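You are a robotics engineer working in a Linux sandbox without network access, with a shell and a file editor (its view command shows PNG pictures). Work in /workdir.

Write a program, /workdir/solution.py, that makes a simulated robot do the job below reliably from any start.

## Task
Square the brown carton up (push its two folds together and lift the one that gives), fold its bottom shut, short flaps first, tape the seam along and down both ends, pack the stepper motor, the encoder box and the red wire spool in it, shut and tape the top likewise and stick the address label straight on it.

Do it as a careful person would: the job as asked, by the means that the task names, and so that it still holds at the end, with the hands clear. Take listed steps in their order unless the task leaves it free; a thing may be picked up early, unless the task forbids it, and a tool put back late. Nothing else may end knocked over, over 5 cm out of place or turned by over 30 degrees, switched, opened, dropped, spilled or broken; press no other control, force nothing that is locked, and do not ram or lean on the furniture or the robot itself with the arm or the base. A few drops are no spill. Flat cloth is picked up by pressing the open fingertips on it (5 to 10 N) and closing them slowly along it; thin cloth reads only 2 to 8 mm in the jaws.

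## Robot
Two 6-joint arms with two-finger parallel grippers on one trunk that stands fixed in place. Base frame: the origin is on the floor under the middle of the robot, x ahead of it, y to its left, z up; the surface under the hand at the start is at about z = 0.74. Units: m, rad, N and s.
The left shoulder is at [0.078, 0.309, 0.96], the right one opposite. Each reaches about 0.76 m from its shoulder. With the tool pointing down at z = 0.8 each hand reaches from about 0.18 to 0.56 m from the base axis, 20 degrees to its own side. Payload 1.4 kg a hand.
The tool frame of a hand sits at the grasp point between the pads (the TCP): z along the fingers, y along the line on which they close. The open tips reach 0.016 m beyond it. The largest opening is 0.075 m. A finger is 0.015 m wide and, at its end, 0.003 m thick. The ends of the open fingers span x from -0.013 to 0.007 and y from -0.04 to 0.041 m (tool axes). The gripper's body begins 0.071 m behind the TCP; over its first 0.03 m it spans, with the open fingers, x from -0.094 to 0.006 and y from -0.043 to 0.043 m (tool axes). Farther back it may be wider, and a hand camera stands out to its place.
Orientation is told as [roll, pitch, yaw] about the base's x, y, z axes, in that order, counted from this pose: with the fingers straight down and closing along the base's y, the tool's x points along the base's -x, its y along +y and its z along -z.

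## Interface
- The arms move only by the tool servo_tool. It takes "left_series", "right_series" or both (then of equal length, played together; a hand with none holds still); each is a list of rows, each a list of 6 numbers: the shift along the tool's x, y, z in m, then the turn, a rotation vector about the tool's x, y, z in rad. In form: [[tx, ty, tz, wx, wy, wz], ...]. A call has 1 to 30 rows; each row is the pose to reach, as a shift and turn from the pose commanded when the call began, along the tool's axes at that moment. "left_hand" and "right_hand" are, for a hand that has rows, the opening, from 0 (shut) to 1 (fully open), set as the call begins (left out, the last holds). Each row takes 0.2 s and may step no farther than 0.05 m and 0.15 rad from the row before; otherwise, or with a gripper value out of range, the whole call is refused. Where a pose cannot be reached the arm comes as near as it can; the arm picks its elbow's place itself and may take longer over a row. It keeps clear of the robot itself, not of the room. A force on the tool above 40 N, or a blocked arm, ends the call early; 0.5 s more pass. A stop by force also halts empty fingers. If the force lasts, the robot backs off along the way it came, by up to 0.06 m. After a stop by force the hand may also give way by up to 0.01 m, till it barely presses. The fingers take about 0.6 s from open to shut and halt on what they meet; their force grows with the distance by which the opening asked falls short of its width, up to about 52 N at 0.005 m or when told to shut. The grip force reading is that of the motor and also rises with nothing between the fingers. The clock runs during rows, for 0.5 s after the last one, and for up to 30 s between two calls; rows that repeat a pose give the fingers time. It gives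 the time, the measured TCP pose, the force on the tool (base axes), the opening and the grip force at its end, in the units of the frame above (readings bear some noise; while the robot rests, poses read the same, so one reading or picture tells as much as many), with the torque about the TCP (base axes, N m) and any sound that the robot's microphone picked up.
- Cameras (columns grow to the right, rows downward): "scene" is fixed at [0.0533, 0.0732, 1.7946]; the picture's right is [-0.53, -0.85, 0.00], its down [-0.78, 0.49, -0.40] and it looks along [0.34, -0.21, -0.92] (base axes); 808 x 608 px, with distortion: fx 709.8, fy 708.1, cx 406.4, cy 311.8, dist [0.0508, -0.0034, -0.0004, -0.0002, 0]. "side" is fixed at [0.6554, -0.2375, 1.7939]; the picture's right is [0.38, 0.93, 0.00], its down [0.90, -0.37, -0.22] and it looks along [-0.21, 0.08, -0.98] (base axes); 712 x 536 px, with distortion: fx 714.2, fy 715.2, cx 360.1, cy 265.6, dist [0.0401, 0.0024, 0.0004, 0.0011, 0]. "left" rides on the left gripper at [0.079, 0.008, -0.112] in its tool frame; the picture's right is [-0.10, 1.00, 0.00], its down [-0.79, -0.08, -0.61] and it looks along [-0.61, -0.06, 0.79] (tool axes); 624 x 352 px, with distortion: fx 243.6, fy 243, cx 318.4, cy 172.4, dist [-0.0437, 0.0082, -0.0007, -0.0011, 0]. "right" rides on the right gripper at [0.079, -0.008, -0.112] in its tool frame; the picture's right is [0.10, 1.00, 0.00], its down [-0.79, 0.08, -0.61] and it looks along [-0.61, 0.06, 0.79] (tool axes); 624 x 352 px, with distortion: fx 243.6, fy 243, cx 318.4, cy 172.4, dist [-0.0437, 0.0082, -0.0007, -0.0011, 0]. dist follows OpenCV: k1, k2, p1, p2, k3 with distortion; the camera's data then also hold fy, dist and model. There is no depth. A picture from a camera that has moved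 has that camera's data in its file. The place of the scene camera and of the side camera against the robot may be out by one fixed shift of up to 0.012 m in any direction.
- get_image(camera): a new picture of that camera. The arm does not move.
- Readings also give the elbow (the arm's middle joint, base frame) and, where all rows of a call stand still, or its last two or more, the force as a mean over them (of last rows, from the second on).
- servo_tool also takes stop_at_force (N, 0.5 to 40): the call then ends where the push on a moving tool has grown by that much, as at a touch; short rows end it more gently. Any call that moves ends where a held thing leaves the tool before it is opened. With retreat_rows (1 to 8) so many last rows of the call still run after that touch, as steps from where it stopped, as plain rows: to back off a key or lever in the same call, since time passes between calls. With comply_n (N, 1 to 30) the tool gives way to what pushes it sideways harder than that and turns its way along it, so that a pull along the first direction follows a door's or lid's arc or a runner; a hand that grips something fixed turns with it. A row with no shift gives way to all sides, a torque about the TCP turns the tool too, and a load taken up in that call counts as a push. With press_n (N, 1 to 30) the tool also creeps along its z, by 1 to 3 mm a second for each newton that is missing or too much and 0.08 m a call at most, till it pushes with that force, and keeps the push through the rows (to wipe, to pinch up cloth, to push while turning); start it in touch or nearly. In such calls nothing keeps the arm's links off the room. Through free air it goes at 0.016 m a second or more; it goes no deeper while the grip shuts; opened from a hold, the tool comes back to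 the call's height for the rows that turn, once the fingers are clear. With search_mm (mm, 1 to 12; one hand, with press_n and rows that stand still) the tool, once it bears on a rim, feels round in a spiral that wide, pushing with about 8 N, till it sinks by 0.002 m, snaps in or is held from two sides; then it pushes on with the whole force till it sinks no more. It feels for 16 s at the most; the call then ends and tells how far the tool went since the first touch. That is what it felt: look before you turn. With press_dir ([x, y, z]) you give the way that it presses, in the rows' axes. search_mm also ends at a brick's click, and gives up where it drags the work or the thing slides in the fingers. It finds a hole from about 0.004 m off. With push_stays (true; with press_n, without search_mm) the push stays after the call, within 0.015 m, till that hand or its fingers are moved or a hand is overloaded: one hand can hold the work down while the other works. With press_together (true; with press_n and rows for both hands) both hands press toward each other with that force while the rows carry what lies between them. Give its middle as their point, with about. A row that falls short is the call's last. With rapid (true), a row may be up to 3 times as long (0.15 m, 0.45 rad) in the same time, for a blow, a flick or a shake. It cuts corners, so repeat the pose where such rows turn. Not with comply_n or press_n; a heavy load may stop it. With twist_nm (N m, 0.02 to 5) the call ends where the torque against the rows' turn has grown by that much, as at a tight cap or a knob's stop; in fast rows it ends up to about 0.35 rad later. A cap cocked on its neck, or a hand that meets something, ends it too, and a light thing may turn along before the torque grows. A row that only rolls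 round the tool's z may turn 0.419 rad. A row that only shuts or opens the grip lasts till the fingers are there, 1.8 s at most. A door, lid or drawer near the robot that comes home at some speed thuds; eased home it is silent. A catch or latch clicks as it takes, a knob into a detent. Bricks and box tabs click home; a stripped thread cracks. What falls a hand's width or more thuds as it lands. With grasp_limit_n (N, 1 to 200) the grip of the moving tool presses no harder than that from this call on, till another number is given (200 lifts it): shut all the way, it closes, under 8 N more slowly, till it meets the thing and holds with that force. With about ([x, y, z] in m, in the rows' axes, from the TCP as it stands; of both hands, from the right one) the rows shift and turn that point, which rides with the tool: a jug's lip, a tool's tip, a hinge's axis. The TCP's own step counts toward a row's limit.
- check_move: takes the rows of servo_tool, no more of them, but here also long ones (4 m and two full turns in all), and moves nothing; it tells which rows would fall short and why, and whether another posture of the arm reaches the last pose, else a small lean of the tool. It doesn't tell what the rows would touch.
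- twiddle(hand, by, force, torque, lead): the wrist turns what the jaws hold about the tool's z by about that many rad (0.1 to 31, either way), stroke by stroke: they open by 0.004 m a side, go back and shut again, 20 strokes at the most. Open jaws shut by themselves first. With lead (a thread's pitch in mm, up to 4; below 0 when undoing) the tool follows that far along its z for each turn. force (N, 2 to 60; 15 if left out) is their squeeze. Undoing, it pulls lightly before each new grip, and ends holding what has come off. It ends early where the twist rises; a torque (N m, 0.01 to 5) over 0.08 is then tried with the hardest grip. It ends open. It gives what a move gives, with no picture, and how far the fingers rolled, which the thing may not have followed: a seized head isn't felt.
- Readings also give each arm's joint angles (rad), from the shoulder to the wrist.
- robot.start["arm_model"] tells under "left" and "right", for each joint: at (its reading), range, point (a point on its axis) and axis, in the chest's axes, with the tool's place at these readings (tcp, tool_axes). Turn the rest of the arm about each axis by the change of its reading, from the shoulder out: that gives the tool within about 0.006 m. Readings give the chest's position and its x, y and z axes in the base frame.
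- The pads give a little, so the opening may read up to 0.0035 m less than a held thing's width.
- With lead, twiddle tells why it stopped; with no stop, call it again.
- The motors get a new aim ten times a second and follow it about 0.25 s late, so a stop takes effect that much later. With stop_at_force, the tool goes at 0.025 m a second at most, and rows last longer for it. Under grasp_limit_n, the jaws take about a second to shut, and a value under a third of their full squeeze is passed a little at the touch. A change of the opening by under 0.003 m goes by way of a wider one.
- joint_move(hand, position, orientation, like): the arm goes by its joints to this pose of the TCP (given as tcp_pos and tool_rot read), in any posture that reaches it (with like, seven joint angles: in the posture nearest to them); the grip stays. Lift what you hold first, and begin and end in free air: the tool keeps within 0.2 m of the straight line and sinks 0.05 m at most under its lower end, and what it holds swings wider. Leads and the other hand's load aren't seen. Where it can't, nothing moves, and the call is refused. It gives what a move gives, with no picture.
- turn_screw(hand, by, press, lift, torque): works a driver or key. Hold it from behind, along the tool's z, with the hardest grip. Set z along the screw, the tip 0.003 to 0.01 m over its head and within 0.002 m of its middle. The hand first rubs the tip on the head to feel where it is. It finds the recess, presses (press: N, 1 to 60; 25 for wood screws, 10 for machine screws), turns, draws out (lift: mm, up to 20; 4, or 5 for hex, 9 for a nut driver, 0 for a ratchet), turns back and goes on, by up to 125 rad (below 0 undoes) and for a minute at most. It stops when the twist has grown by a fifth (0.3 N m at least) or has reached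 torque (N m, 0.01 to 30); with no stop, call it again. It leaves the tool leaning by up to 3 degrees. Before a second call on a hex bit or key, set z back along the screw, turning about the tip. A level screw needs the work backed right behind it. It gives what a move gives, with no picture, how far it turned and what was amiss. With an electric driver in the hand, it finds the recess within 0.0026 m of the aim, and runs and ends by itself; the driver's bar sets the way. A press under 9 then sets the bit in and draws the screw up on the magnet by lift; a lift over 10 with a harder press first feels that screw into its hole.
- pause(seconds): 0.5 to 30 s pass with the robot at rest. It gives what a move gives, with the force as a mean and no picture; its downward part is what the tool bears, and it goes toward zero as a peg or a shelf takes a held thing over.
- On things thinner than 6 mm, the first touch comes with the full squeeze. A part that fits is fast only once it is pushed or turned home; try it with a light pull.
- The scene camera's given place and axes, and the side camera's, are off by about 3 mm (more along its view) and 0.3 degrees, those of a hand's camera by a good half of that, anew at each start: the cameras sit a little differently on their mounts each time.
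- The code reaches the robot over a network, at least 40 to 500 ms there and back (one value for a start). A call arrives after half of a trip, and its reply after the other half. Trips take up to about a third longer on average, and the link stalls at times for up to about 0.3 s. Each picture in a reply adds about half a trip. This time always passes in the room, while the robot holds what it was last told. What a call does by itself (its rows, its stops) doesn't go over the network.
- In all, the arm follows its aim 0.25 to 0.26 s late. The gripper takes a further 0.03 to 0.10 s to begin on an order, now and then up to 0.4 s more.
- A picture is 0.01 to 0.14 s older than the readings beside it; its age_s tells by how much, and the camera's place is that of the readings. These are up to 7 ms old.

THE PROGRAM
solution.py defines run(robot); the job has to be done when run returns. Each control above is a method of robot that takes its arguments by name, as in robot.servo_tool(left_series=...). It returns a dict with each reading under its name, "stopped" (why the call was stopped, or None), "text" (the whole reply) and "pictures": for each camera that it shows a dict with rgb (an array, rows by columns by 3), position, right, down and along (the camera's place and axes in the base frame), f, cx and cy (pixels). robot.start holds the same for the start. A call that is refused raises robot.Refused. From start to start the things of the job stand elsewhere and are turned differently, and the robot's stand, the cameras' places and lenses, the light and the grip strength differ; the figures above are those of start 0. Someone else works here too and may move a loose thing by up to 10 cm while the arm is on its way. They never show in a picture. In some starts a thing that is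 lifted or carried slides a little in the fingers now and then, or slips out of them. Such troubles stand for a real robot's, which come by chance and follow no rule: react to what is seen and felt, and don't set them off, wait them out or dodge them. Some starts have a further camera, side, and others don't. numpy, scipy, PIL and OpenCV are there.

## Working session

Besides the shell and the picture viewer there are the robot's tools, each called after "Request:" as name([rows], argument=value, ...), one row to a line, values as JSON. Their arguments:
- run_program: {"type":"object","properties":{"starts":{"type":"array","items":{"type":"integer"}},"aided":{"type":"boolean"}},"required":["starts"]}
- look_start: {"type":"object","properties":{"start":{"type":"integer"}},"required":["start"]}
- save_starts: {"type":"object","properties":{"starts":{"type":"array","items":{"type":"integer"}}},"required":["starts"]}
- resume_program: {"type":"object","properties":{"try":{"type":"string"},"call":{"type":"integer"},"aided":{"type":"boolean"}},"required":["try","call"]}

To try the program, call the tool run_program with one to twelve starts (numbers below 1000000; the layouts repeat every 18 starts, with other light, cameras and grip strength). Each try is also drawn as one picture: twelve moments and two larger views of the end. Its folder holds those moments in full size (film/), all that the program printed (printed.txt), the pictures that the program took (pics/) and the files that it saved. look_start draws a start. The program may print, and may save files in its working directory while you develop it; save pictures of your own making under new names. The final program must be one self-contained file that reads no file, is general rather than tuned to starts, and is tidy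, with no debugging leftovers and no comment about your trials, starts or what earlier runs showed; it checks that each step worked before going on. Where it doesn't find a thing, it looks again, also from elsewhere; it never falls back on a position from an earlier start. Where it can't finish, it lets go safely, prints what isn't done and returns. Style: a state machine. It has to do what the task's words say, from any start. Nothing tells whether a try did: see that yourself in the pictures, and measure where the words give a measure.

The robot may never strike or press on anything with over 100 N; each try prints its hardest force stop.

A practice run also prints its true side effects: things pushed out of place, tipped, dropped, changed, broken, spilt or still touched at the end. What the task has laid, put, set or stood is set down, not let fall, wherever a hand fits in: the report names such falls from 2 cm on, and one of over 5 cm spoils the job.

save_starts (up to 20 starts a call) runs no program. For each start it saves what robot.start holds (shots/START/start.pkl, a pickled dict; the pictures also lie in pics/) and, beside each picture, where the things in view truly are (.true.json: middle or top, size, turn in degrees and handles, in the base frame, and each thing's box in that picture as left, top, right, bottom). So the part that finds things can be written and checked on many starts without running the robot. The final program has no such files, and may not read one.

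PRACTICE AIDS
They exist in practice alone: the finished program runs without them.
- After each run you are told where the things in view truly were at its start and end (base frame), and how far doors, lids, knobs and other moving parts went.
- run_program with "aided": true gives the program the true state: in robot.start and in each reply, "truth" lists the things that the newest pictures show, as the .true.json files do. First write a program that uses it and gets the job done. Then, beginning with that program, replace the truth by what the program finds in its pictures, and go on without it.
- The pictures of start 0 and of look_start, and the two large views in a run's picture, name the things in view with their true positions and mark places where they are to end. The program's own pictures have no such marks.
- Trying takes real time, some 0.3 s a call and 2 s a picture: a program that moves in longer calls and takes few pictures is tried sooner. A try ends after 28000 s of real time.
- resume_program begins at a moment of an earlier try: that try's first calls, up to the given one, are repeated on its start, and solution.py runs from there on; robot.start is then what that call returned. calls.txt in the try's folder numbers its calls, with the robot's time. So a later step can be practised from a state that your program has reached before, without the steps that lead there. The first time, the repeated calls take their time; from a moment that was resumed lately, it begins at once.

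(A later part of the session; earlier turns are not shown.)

```bash
cd /workdir && sed -n 1,470p src/job.py
```

```text
UNKNOWN = [box(frame([.65, -.2, .7]), .5, 1, .125), box(frame([.85, -.25, .9]), .3, .35, .11)]
# Postures (degrees) from which the hands' cameras cover the table.
SURVEY = {'right': [(29, 1, 91, 75, 34, -105), (6, 25, 100, 41, 54, -96), (-1, -18, 114, 74, 5, -25), (-51, 7, 125, 40, -63, 93)],
          'left': [(4, 13, 115, 47, 54, -97), (-21, 5, 86, 79, 11, 10), (-53, -3, 100, 62, -24, 95), (-48, 38, 60, 75, -44, 78)]}


class Bench:
    """What is known of the table, and the ways of moving over it and looking at it."""

    def __init__(self, robot):
        self.bot = Bot(robot)
        self.eyes = Eyes(self.bot)
        self.places, self.carton, self.examined, self.views = {}, None, None, []
        self.front = self.left = None

    def limb(self, side, opening=None):
        held = self.bot.holding.get(side)
        return Limb(self.bot.arm[side], self.bot.opening(side) if opening is None else opening, load_of(*held) if held else NO_LOAD)

    def boxes(self, but=()):
        but = [*but, *(held.name for held in self.bot.holding.values())]
        boxes = [b for name, place in self.places.items() if name not in but for b in boxes_of(name, place)]
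        return boxes + (self.carton.boxes() if self.carton and CARTON not in but else [])

    def obstacles(self, side=None, but=()):
        """All that is in the way of one arm, or of both."""
        boxes = TRUNK + [TABLE_TOP] + (self.boxes(but) if self.places else UNKNOWN)
        return boxes + ([self.limb(OTHER[side]).body(self.bot.angles(OTHER[side]))] if side else [])

    def travel(self, side, goal, opening=None, but=(), speed=0.22):
        """Through free air to a pose."""
        bot = self.bot
        q, room = bot.arm[side].solve(goal)
        if room < -0.1:
            raise Trouble('a pose is out of reach')
        bot.retune(side)
        limb = self.limb(side, max(bot.opening(side), opening or 0))
        way = limb.route(bot.angles(side), bot.arm[side].within(q), self.obstacles(side, but))
        bot.swing({side: way}, speed, grips=None if opening is None else {side: opening})

    def park(self, *sides):
        for side in sides:
            spot = tip_at(V(.27, .5 * OUT[side], .98), tilted(rad(25) * OUT[side], rad(25)))
            if gap(self.bot.pose(side), spot)[0] > 0.04:
                self.travel(side, spot)

    def look(self, side, target, distances, slope=30, bearing=None):
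        """A picture of the target by this hand's camera, at about that slope to the vertical and towards that bearing."""
        bot = self.bot
        poses = np.concatenate([self.eyes.vantage(side, target, ANY_WAY, d) for d in distances])
        ray = target - (poses @ self.eyes.mount[side])[:, :3, 3]
        amiss = (np.arccos(-ray[:, 2] / np.linalg.norm(ray, axis=1)) - rad(slope)) ** 2
        if bearing is not None:
            amiss += 0.25 * wrap(np.arctan2(ray[:, 1], ray[:, 0]) - bearing) ** 2
        keep = np.argsort(amiss)[:len(amiss) // 3]
        q, mark = self.limb(side).rate(poses[keep], self.obstacles(side), False)
        far = 0.1 * ((q - bot.angles(side)) ** 2).sum(1)
        self.travel(side, poses[keep[np.argmin(6 * (1 - mark) ** 2 + 4 * amiss[keep] + far)]])
        return self.shoot(side)

    def shoot(self, camera):
        return self.eyes.shoot(camera)

    def overview(self):
        """Pictures of the whole table."""
        self.park('left')
        views = []
        for side in ('right', 'left'):
            for posture in SURVEY[side]:
                self.travel(side, self.bot.arm[side].pose(np.radians(posture)), 0.0)
                views.append(self.shoot(side))
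            if side == 'right':
                self.park(side)
                views += [self.shoot(camera) for camera in self.eyes.fixed]
        return views

    def free_cells(self, margin, but=()):
        """The cells of the map that lie on the table and this far from all things."""
        points = np.dstack([MAP, np.full(MAP.shape[:2], TABLE + 0.02)])
        inside = (MAP[..., 0] > self.front + margin) & (MAP[..., 1] < self.left - margin) & (MAP[..., 1] > self.places[GUN][1] - 0.12)
        inside &= (MAP - self.places[LEAFLET][:2]) @ level(self.places[LEAFLET][2])[:2] < 0.1
        return inside & (distances(points, [(T, half + 0.03 * EZ) for T, half in self.boxes(but)]) > margin)

    def locate(self, name, views):
        """Finds a thing in these views, at its place or near it; tells how far it was from there."""
        known = self.places[name]
        for view in views:
            view.hide(solids(self.carton.boxes()) if self.carton else [], 1)
        fit = self.eyes.fit(views, [model_of(name, known)], (20, 14, 10, 6, 4, 3))
        if fit.share < SURE:
            near = self.free_cells(0.0, [name]) & (np.linalg.norm(MAP - known[:2], axis=-1) < 0.15)
            yaws = [y for y in KINDS[name].yaws if name in ITEMS or abs(wrap(rad(y) - known[2], math.pi if name == FLAT else 2 * math.pi)) < 0.7]
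            place = search(views, KINDS[name].patches, yaws, near)[0]
            if name == FLAT:
                place[2] = known[2] + wrap(place[2] - known[2], math.pi)
            fit = max(fit, refine(self.eyes, name, views, place, (20, 14, 10, 6, 4, 3)), key=lambda f: f.share)
        self.trace(name, fit)
        if fit.share < LIKELY:
            return None
        self.eyes.learn(fit)
        self.places[name] = fit.numbers
        return norm(fit.numbers[:2] - known[:2])

    def sight(self, name, sides, distances):
        """Looks at a thing from near by; where it isn't found, from farther off and from elsewhere."""
        for slope, more in ((30, 0), (15, .1), (45, .06)):
            target = on_table(*self.places[name], .02)[:3, 3]
            moved = self.locate(name, [self.look(side, target, np.add(distances, more), slope) for side in sides])
            if moved is not None:
                return moved
        raise Trouble('the %s is not to be seen' % name)

    def examine(self, guesses=None, sides=SIDES, shear=0.04, folds=0.1):
        """Looks at the carton and keeps the one of these guesses that fits best, put right."""
        if not guesses and self.carton is self.examined:
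            return
        guesses = guesses or [self.carton]
        spread = [.02, .02, .12, shear] + [folds] * 4
        for slope, bearing, more, enough in ((45, 60, 0, 0.7), (30, 90, .04, 0.66), (55, 30, .04, 0.58)):
            target = self.carton.pose()[:3, 3]
            views = [self.look(side, target, (.36 + more, .4 + more), slope, -OUT[side] * rad(bearing)) for side in sides]
            for shifts in ([(0, 0)], [(x, y) for x in (-.06, 0, .06) for y in (-.06, 0, .06)]):
                tried = [guess.changed(place=guess.numbers[:3] + [x, y, 0]) for guess in guesses for x, y in shifts]
                fit, guess = max(((self.eyes.fit(views, [g.model(spread)], (30, 20, 14, 10, 6, 4)), g) for g in tried), key=lambda pair: pair[0].share)
                if fit.share < enough:
                    fit = self.eyes.fit(views, [guess._replace(numbers=fit.numbers).model(spread)], (30, 20, 14, 10, 6, 4))
                self.trace(CARTON, fit)
                if fit.share >= enough:
                    self.eyes.learn(fit)
                    self.carton = self.examined = guess._replace(numbers=fit.numbers)
                    self.views = views
                    return
        raise Trouble('the carton is not to be made out')

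    def flaps_may_be(self, *folds):
        """Guesses of the carton with its flaps at these folds (degrees); none, if it has just been examined."""
        return [self.carton.changed(folds=np.radians(fold)) for fold in folds if self.carton is not self.examined]

    def top_colours(self, T, xs, ys):
        """On a grid over the carton's top T, and for each of its last views: what that shows, and the warmth and shade there."""
        points = apply(T, np.dstack(np.meshgrid(xs, ys, [0], indexing='ij')))
        for again in (False, True):
            if again:
                self.views.append(self.look('left', T[:3, 3], (.27, .31), 15))
            hidden, warm, shade = (np.array([sample(getattr(view, name), view.project(points)[0]) for view in self.views])
                                   for name in ('hidden', 'warm', 'shade'))
            if (hidden == 0).any(0).mean() > 0.95:
                break
        return hidden == 0, warm, shade

    def stance_seen(self):
        """The outline of the half sealed carton is alike in all stances; but on top there is the tape, the dark inside, or a plain wall."""
        top = on_table(*self.carton.turned(STANDING).numbers[:3], WALL + FLAP)
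        seen, warm, shade = self.top_colours(top, np.linspace(-0.085, 0.085, 15), np.linspace(-0.06, 0.06, 11))
        light, middle, dark = np.percentile(shade[seen], (10, 50, 85))
        self.note('top', seen.any(0).mean(), (warm[seen] > TAPE_WARMTH).mean(), light, middle, dark)
        if (seen & (warm > TAPE_WARMTH)).any(0)[:, 4:7].mean() > 0.6 and middle < 0.6:
            return UPENDED
        return STANDING if dark - light > 0.45 or middle > 0.7 else LYING

    def seam_taped(self):
        """Whether tape is to be seen on both sides of the seam, all along it."""
        seen, warm, _ = self.top_colours(self.carton.lid(), np.linspace(-0.098, 0.098, 20), (-0.008, 0.008))
        self.note('seam', seen.any(0).sum(), np.sort(100 * (seen * warm).max(0), None).astype(int)[::4].tolist())
        return (seen.any(0) & ~(seen & (warm > TAPE_WARMTH)).any(0)).sum() < 3

    def trace(self, name, fit):
        pass


SURE, LIKELY = 0.6, 0.4
TAPE_WARMTH = 0.74
Held = namedtuple('Held', 'name grasp')
Goals = namedtuple('Goals', 'poses marks boxes height middle', defaults=(0.06, None))
FLARED, AJAR = (-40, 0, -40, 0), (87, 52, 87, 52)
Grasp = namedtuple('Grasp', 'pose grasp goal mark')
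WIDTH = {MOTOR: 0.042, ENCODER: 0.048, SPOOL: 0.05, GUN: 0.022}
# Turned by so many degrees, a thing is the same to the hand.
ALIKE = {MOTOR: 90, ENCODER: 180, SPOOL: 10, GUN: 360}
# In the tape gun's frame: its roller, its centre of gravity, and the pose of the hand that works it.
ROLLER, GUN_CENTRE, GUN_WEIGHT = V(.141, -.0495, .029), V(.01, 0, .029), 4.2
GUN_GRASP = frame([-.06, -.017, .023], axes_zy(Ry(rad(-20)) @ -EZ, -EY))
# How far the roller's axis is from the inner face of the board that it rolls on.
RIDE = 0.012 + BOARD


@lru_cache(None)
def grasps(name):
    """Poses of the hand on a thing, in the thing's frame; for each the ways to come at it, square or somewhat askew; and their costs."""
    askew = [(0, 0)] if name in (SPOOL, GUN) else [(twist, lean) for twist in (0, -10, 10, -20, 20) for lean in (0, -12, 12)]
    ways = [(yaw + twist, lean, 0.005 * abs(twist) + 0.012 * abs(lean)) for twist, lean in askew for yaw in range(0, 360, ALIKE[name])]
    p = GUN_GRASP[:3, 3] if name == GUN else V(0, 0, 2 * KINDS[name].parts[0][1][2] - 0.01)
    found = [(frame(p, tilted(0, rad(tilt))), [frame(p, Rz(rad(yaw)) @ Rx(rad(lean)) @ tilted(0, rad(tilt))) for yaw, lean, _ in ways],
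              [cost + 0.004 * max(tilt - 32, 0) + 0.001 * max(-tilt, 0) for _, _, cost in ways])
             for tilt in (-36, -32, -28, -24, -16, -8, -4, 0, 4, 8, 12, 16, 20, 24, 28, 32, 36, 40, 44, 48, 52)]
    return [np.array(column) for column in zip(*found)]


def load_of(name, grasp):
    """A thing in the hand, as balls."""
    parts = KINDS[name].parts[name == LABEL:]
    return np.array([(*apply(inv(grasp) @ T, [x, 0, 0]), max(half[1:]) + 0.004) for T, half in parts for x in {half[1] - half[0], half[0] - half[1]}])


def gun_at(S, roller, lean):
    """The gun's pose with its roller at this point of the frame S, and its handle leaning so many degrees over the x axis."""
    R = Ry(rad(180 - lean)) @ Rx(-math.pi / 2)
    return S @ frame(roller - R @ ROLLER, R)


MOST_VISITS = {'make_room': 12, 'align': 16, 'square_up': 10, 'pack': 24, 'turn': 14}
AGAIN_FROM = {'raise_fold': 'align', 'fold_far': 'fold_long', 'tape': 'turn', 'return_gun': 'check_seam', 'stick_label': 'check_label'}


class Job(Bench):
    """The state machine: each state is a method that does one step, checks it and names the next state."""

    def __init__(self, robot):
        super().__init__(robot)
        self.visits = Counter()
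        self.gun_home, self.packed, self.doubts, self.laid_whole = None, {}, [], False

    def work(self, state='survey'):
        while state:
            state = self.step(state)

    def step(self, state):
        """Runs one state and names the next; after trouble, that is the state from which to try again."""
        self.visits[state] += 1
        if self.visits[state] > MOST_VISITS.get(state, 8):
            self.give_up(state)
            return None
        try:
            return getattr(self, state)()
        except Trouble as why:
            print('%s: %s' % (state, why))
            self.recover()
            return AGAIN_FROM.get(state, state)

    def recover(self):
        """Draws the hands back, sets down what they still hold, and notes where a lost thing must have fallen."""
        bot, self.examined = self.bot, None
        for _ in range(3):
            try:
                lost = {side: held for side, held in bot.holding.items() if held.name in WIDTH and bot.opening(side) < WIDTH[held.name] - 0.012}
                for side, (name, grasp) in lost.items():
                    T = bot.pose(side) @ inv(grasp)
                    self.places[name] = V(*T[:2, 3], heading(T[:3, 0]))
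                    del bot.holding[side]
                bot.move({s: [T, self.raised(s, shifted(T, -0.02 * T[:3, 2]), 0.05)] for s in SIDES for T in [bot.pose(s)]}, 0.12)
                for side, (name, _) in list(bot.holding.items()):
                    if name == GUN:
                        self.lay_gun()
                    elif name in ITEMS:
                        self.put(side, on_table(*self.places[name]))
                self.park(*SIDES)
                return
            except Trouble as why:
                print('drawing back: %s' % why)

    def give_up(self, state):
        self.recover()
        print('Not done: the job is left off at the step "%s".' % state.replace('_', ' '))

    def survey(self):
        self.places, self.front, self.left = take_stock(self.eyes, self.overview())
        self.gun_home = self.places[GUN]
        return 'make_room'

    def flat_spot(self):
        """Where the flat carton is opened: across the robot, next to the tape gun, and short of the feeder and the leaflet."""
        y = self.places[GUN][1] + 0.32
        beside = 1.4 * max(self.places[LABEL][1] - y - 0.32, 0)
        farthest = min(0.42, 0.66 + 0.85 * y, self.places[LEAFLET][0] - 0.17, self.places[LABEL][0] - 0.19 + beside)
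        return V(max(self.front + 0.125, farthest), y, math.pi / 2)

    def work_spot(self, yaw=90):
        return V(np.clip(0.43, self.front + 0.11, self.front + 0.21), -0.155, rad(yaw))

    def wanted_room(self):
        """How far each cell of the map lies outside the room that the work on the carton takes."""
        spot = self.work_spot()
        boxes = [box(on_table(*spot), 0.14, 0.13, 1)]
        if FLAT in self.places:
            start, goal = self.places[FLAT], self.flat_spot()
            goal[2] = start[2] + wrap(goal[2] - start[2])
            boxes += [box(on_table(*place), 0.195, TUBE + 0.005, 1) for place in np.linspace(start, goal, 7)]
            boxes.append(box(on_table(*goal) @ frame([0.25, 0, 0]), 0.06, 0.08, 1))
        return distances(np.dstack([MAP, np.full(MAP.shape[:2], TABLE)]), boxes)

    def make_room(self):
        room = self.wanted_room()
        spare = {name: room.flat[np.linalg.norm(MAP - self.places[name][:2], axis=-1).argmin()] for name in ITEMS}
        name = min(spare, key=spare.get)
        if spare[name] > 0.04:
            return 'align'
        self.set_aside(name)
        return 'make_room'

    def set_aside(self, name):
        """Puts an item on a free spot out of the carton's way, where the right hand can take it."""
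        reach = {side: np.linalg.norm(MAP - self.bot.arm[side].base[:2], axis=-1) for side in SIDES}
        room = self.wanted_room()
        cost = reach['right'] + 6 * np.maximum(0.06 - room, 0) + 3 * (room < 0.046) + 5 * (reach['left'] > 0.57) + 5 * (MAP[..., 0] < 0.23)
        cost += sum(weight * ~self.free_cells(margin, [name]) for margin, weight in ((0.03, 5), (0.042, 0.2), (0.055, 0.06), (0.07, 0.03)))
        places = []
        for _ in range(4):
            spot = MAP.reshape(-1, 2)[cost.argmin()]
            if not places or cost.min() < 3:
                places += [V(*spot, rad(yaw)) for yaw in range(0, ALIKE[name], 15)]
            cost += np.linalg.norm(MAP - spot, axis=-1) < 0.035
        slots = self.slots(name)
        endings = self.endings('right', name, slots)
        marks = V(*[self.choose_grasp('right', name, place, endings, 360 // ALIKE[name]).mark for place in places])
        self.note('stage ()', marks.max(), endings[1].max())
        goals = np.array([on_table(*place) for place in places])
        self.shift(name, Goals(goals, np.minimum(marks + 0.7 - marks.max(), 0.7) * 2 - 0.7, self.obstacles(None, [name])))

    def slots(self, name):
        """Where in the carton an item may go: the first two at the ends, the last between them."""
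        upright = self.carton if self.carton and self.carton.sealed else Carton(STANDING, True, np.r_[self.work_spot(), 0, np.radians(FLARED)])
        floor, half = upright.floor(), KINDS[name].parts[0][1]
        inside = upright.boxes() + [box(floor @ P @ T, *size) for item, P in self.packed.items() for T, size in KINDS[item].parts]
        xs = {MOTOR: (0.08,), ENCODER: (-0.064,), SPOOL: (0, 0.008, 0.016, 0.024)}[name]
        yaws = (0,) if name == SPOOL else range(-20, 21, 10)
        goals = np.array([floor @ frame([x, y, 0], Rz(rad(yaw))) for x in xs for y in (0, -0.012, 0.012) for yaw in yaws])
        girth = drum(frame([0, 0, 0.025]), half[0], 0) if name == SPOOL else solid(frame([0, 0, 0.025]), *half[:2], 0)
        marks = V(*[distances(apply(goal, girth), inside).min() / (0.02 if name == SPOOL else 0.007) for goal in goals])
        return Goals(goals, marks, self.obstacles(None, [name, CARTON, FLAT]) + inside, WALL + FLAP + 0.025, floor[:3, 3])

    def endings(self, side, name, goals):
        """For each grasp of the thing, the best of the goals and its mark."""
        places = np.concatenate([goals.poses @ frame(R=Rz(rad(yaw))) for yaw in range(0, 360, ALIKE[name])])
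        limb, poses = self.limb(side, WIDTH[name] + 0.014), places[:, None] @ grasps(name)[0]
        own = np.resize(goals.marks, len(places))[:, None]
        marks = np.minimum(own, 0.9) * np.ones(poses.shape[:2])
        for z in np.linspace(0, goals.height, 1 + round(goals.height / 0.05)):
            ok = marks > -0.5
            marks[ok] = np.minimum(marks[ok], limb.rate(self.raised(side, poses[ok], z, goals.middle), goals.boxes, False)[1])
        marks += 0.01 * own
        return places[marks.argmax(0)], marks.max(0)

    def choose_grasp(self, side, name, place, endings, ways=None):
        """The grasp with which the hand has most room, both in taking the thing from this place and in putting it down."""
        held, approach, cost = grasps(name)
        poses, cost = on_table(*place) @ approach[:, :ways], cost[:, :ways]
        q, first = self.limb(side, OPEN).rate(poses, self.obstacles(None, [name, FLAT][:1 + bool(ways)]), False)
        first = np.minimum(first, self.limb(side).rate(self.raised(side, poses, 0.07), [])[1])
        mark = np.minimum(first.reshape(cost.shape), endings[1][:, None]) - cost + 0.05 * np.minimum(first, 0.7).reshape(cost.shape)
        far = ((q - self.bot.angles(side)) ** 2).sum(1).reshape(cost.shape)
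        best = np.unravel_index((mark - 0.008 * far).argmax(), mark.shape)
        return Grasp(poses[best], held[best[0]], endings[0][best[0]], mark[best])

    def shift(self, name, goals, least=-1.0):
        """Brings a thing to one of the goals with the hand that is better placed for that; tells if one had room enough."""
        endings = {side: self.endings(side, name, goals) for side in SIDES}
        plans = {side: self.choose_grasp(side, name, self.places[name], endings[side]) for side in SIDES}
        side = max(SIDES, key=lambda s: plans[s].mark + 0.02 * OUT[s])
        if plans[side].mark < least * endings['right'][1].max() - 0.06:
            return False
        self.park(OTHER[side])
        self.find_from_above(side, name, plans[side].pose)
        plan = self.choose_grasp(side, name, self.places[name], endings[side])
        self.note('take', side, name, describe(plan.pose), describe(plan.goal @ plan.grasp), plan.mark)
        if plan.mark < min(plans[side].mark, 0.2) - 0.1:
            raise Trouble('the %s is no longer where the hand can take it' % name)
        self.take(side, name, plan.pose, plan.grasp)
        self.put(side, plan.goal, goals.height, goals.middle)
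        if OUT[side] * self.bot.pose(side)[1, 3] < -0.03 and goals.height < WALL:
            self.park(side)
        return True

    def raised(self, side, T, height, middle=None):
        """The pose this much higher, and nearer to a middle; high up the wrist can only hold the hand leaning away from the shoulder."""
        p = T[..., :3, 3]
        out, inward = p - self.bot.arm[side].base, 0 if middle is None else (middle - p) * [2, 2, 0]
        Z = Rz(np.arctan2(out[..., 1], out[..., 0]))
        return frame(p + height * (EZ + inward), Z @ Ry(-2.6 * max(height - 0.025, 0)) @ Z.swapaxes(-1, -2) @ T[..., :3, :3])

    def find_from_above(self, side, name, T):
        """Looks at a thing with the hand turned as for the grasp T, so that the arm's flaws are alike in both."""
        distance = 0.27 if name == GUN else 0.19
        for _ in range(4):
            above = shifted(self.eyes.vantage(side, V(*self.places[name][:2], T[2, 3]), T[:3, :3], distance), 0, 0, 0.01)
            if self.limb(side, OPEN).rate(above, self.obstacles(side), False)[1][0] > 0.4:
                self.travel(side, above, OPEN)
                moved = self.locate(name, [self.shoot(side)])
                if moved is not None and moved < 0.025:
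                    return
            if self.sight(name, [side], (distance + 0.01, distance + 0.05)) < 0.025:
                return

    def take(self, side, name, T, grasp):
        """Comes down on a thing to the pose T, grips it and lifts it; the grasp is the hand's pose in the thing's frame."""
        bot = self.bot
        way = [self.raised(side, T, z) for z in (0.06, 0.025, 0)]
        self.travel(side, way[0], OPEN)
        lack = (way[0] - bot.pose(side))[:3, 3]
        bot.move({side: [shifted(pose, lack) for pose in way[:2]]}, 0.1)
        bot.settle({side: way[1]})
        bot.move({side: shifted(bot.aim(side), 0, 0, -0.025)}, 0.08)
        bot.grip({side: WIDTH[name] + 0.016}, 2)
        bot.grip({side: 0}, 6, grasp_limit_n=200 if name == GUN else 35)
        self.note('gripped', bot.opening(side), (bot.pose(side) - T)[:3, 3])
        if abs(bot.opening(side) - WIDTH[name]) > 0.009 or gap(bot.pose(side), T)[0] > 0.016:
            self.let_go(side, OPEN)
            raise Trouble('the %s was not gripped' % name)
        bot.holding[side] = Held(name, shifted(grasp, 0, 0, bot.pose(side)[2, 3] - T[2, 3]))
        bot.move({side: [self.raised(side, bot.aim(side), z) for z in (0.025, 0.07)]}, 0.08)

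    def put(self, side, goal, height=0.06, middle=None):
        """Sets what the hand holds down at this pose."""
        bot, (name, grasp) = self.bot, self.bot.holding[side]
        T = goal @ grasp
        way = [self.raised(side, T, z, middle) for z in np.linspace(height, 0.025, 5)]
        self.travel(side, way[0], speed=0.16)
        lack = (way[0] - bot.pose(side))[:3, 3]
        bot.move({side: [shifted(pose, lack) for pose in way]}, 0.12)
        if bot.pose(side)[2, 3] < way[-1][2, 3] + 0.02:
            bot.settle({side: way[-1]})
            bot.move({side: shifted(bot.aim(side), (T - way[-1])[:3, 3] - (0.013 if name == GUN else 0.005) * EZ)}, 0.06, rest=1)
        self.note('put', bot.opening(side), (bot.pose(side) - T)[:3, 3])
        if bot.opening(side) < WIDTH[name] / 2 or bot.pose(side)[2, 3] > T[2, 3] + 0.016:
            bot.move({side: way[::-1]}, 0.12)
            raise Trouble('the %s could not be set down' % name)
        self.places[name] = V(*goal[:2, 3], heading(goal[:3, 0]))
        self.let_go(side, bot.opening(side) + (0.04 if name == GUN else 0.014), height, middle)

    def let_go(self, side, opening, height=0.06, middle=None):
        self.bot.holding.pop(side, None)
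        self.bot.grip({side: opening}, 3, grasp_limit_n=200)
        self.bot.move({side: [self.raised(side, self.bot.pose(side), z, middle) for z in np.linspace(0, height, 5)[1:]]}, 0.15)

    def align(self):
        """Slides the flat carton to its spot under two fingertips."""
        bot = self.bot
        self.sight(FLAT, SIDES, (0.3, 0.33))
        start = self.places[FLAT]
        step = self.flat_spot() - start
        step[2] = wrap(step[2])
        if (abs(step) < [0.03, 0.018, rad(6)]).all():
            return 'raise_fold'
        if min(self.wanted_room().flat[np.linalg.norm(MAP - self.places[name][:2], axis=-1).argmin()] for name in ITEMS) < 0.025:
            return 'make_room'
        step /= max(1, abs(step[2]) / rad(50))
        ways = {}
        for side in SIDES:
            spots = [V(*(start + t * step)[:2], TABLE + 0.009) + OUT[side] * 0.1 * level(math.pi / 2 + (t - 0.5) * step[2]) for t in np.linspace(0, 1, 5)]
            Rs = orientations(range(-120, 121, 15), (20, 30, 40, 50), (0,))
            Rs = Rs[Rs[:, 1, 2] * OUT[side] < -0.1]
            marks = np.min([self.limb(side, 0).rate(tip_at(p, Rs), self.obstacles(None, [FLAT]))[1] for p in spots], 0)
            ways[side] = [tip_at(p, Rs[np.argmax(marks - 0.1 * Rs[:, 1, 2] * OUT[side] - 0.3 * Rs[:, 2, 2])]) for p in spots]
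            self.note(side, describe(ways[side][0]), marks.max())
        self.both_to({s: shifted(ways[s][0], 0, 0, 0.03) for s in SIDES}, dict.fromkeys(SIDES, 0.0))
        bot.move({s: bot.arm[s].loaded(ways[s][0], -6 * EZ) for s in SIDES}, 0.08)
        ends = {s: (bot.pose(s) + ways[s][-1] - ways[s][0])[:3, 3] for s in SIDES}
        self.note('pressed')
        bot.move({s: [bot.arm[s].loaded(T, -6 * EZ) for T in ways[s][1:]] for s in SIDES}, 0.07)
        for _ in range(3):
            lack = {s: (ends[s] - bot.pose(s)[:3, 3]) * [1, 1, 0] for s in SIDES}
            self.note('dragged', *lack.values())
            if max(map(norm, lack.values())) > 0.006:
                bot.move({s: shifted(bot.aim(s), lack[s].clip(-0.02, 0.02)) for s in SIDES}, 0.07)
        bot.move({s: [bot.pose(s), shifted(bot.pose(s), 0, 0, 0.05)] for s in SIDES}, 0.12)
        self.places[FLAT] = start + step
        return 'align'

    def both_to(self, goals, openings):
```

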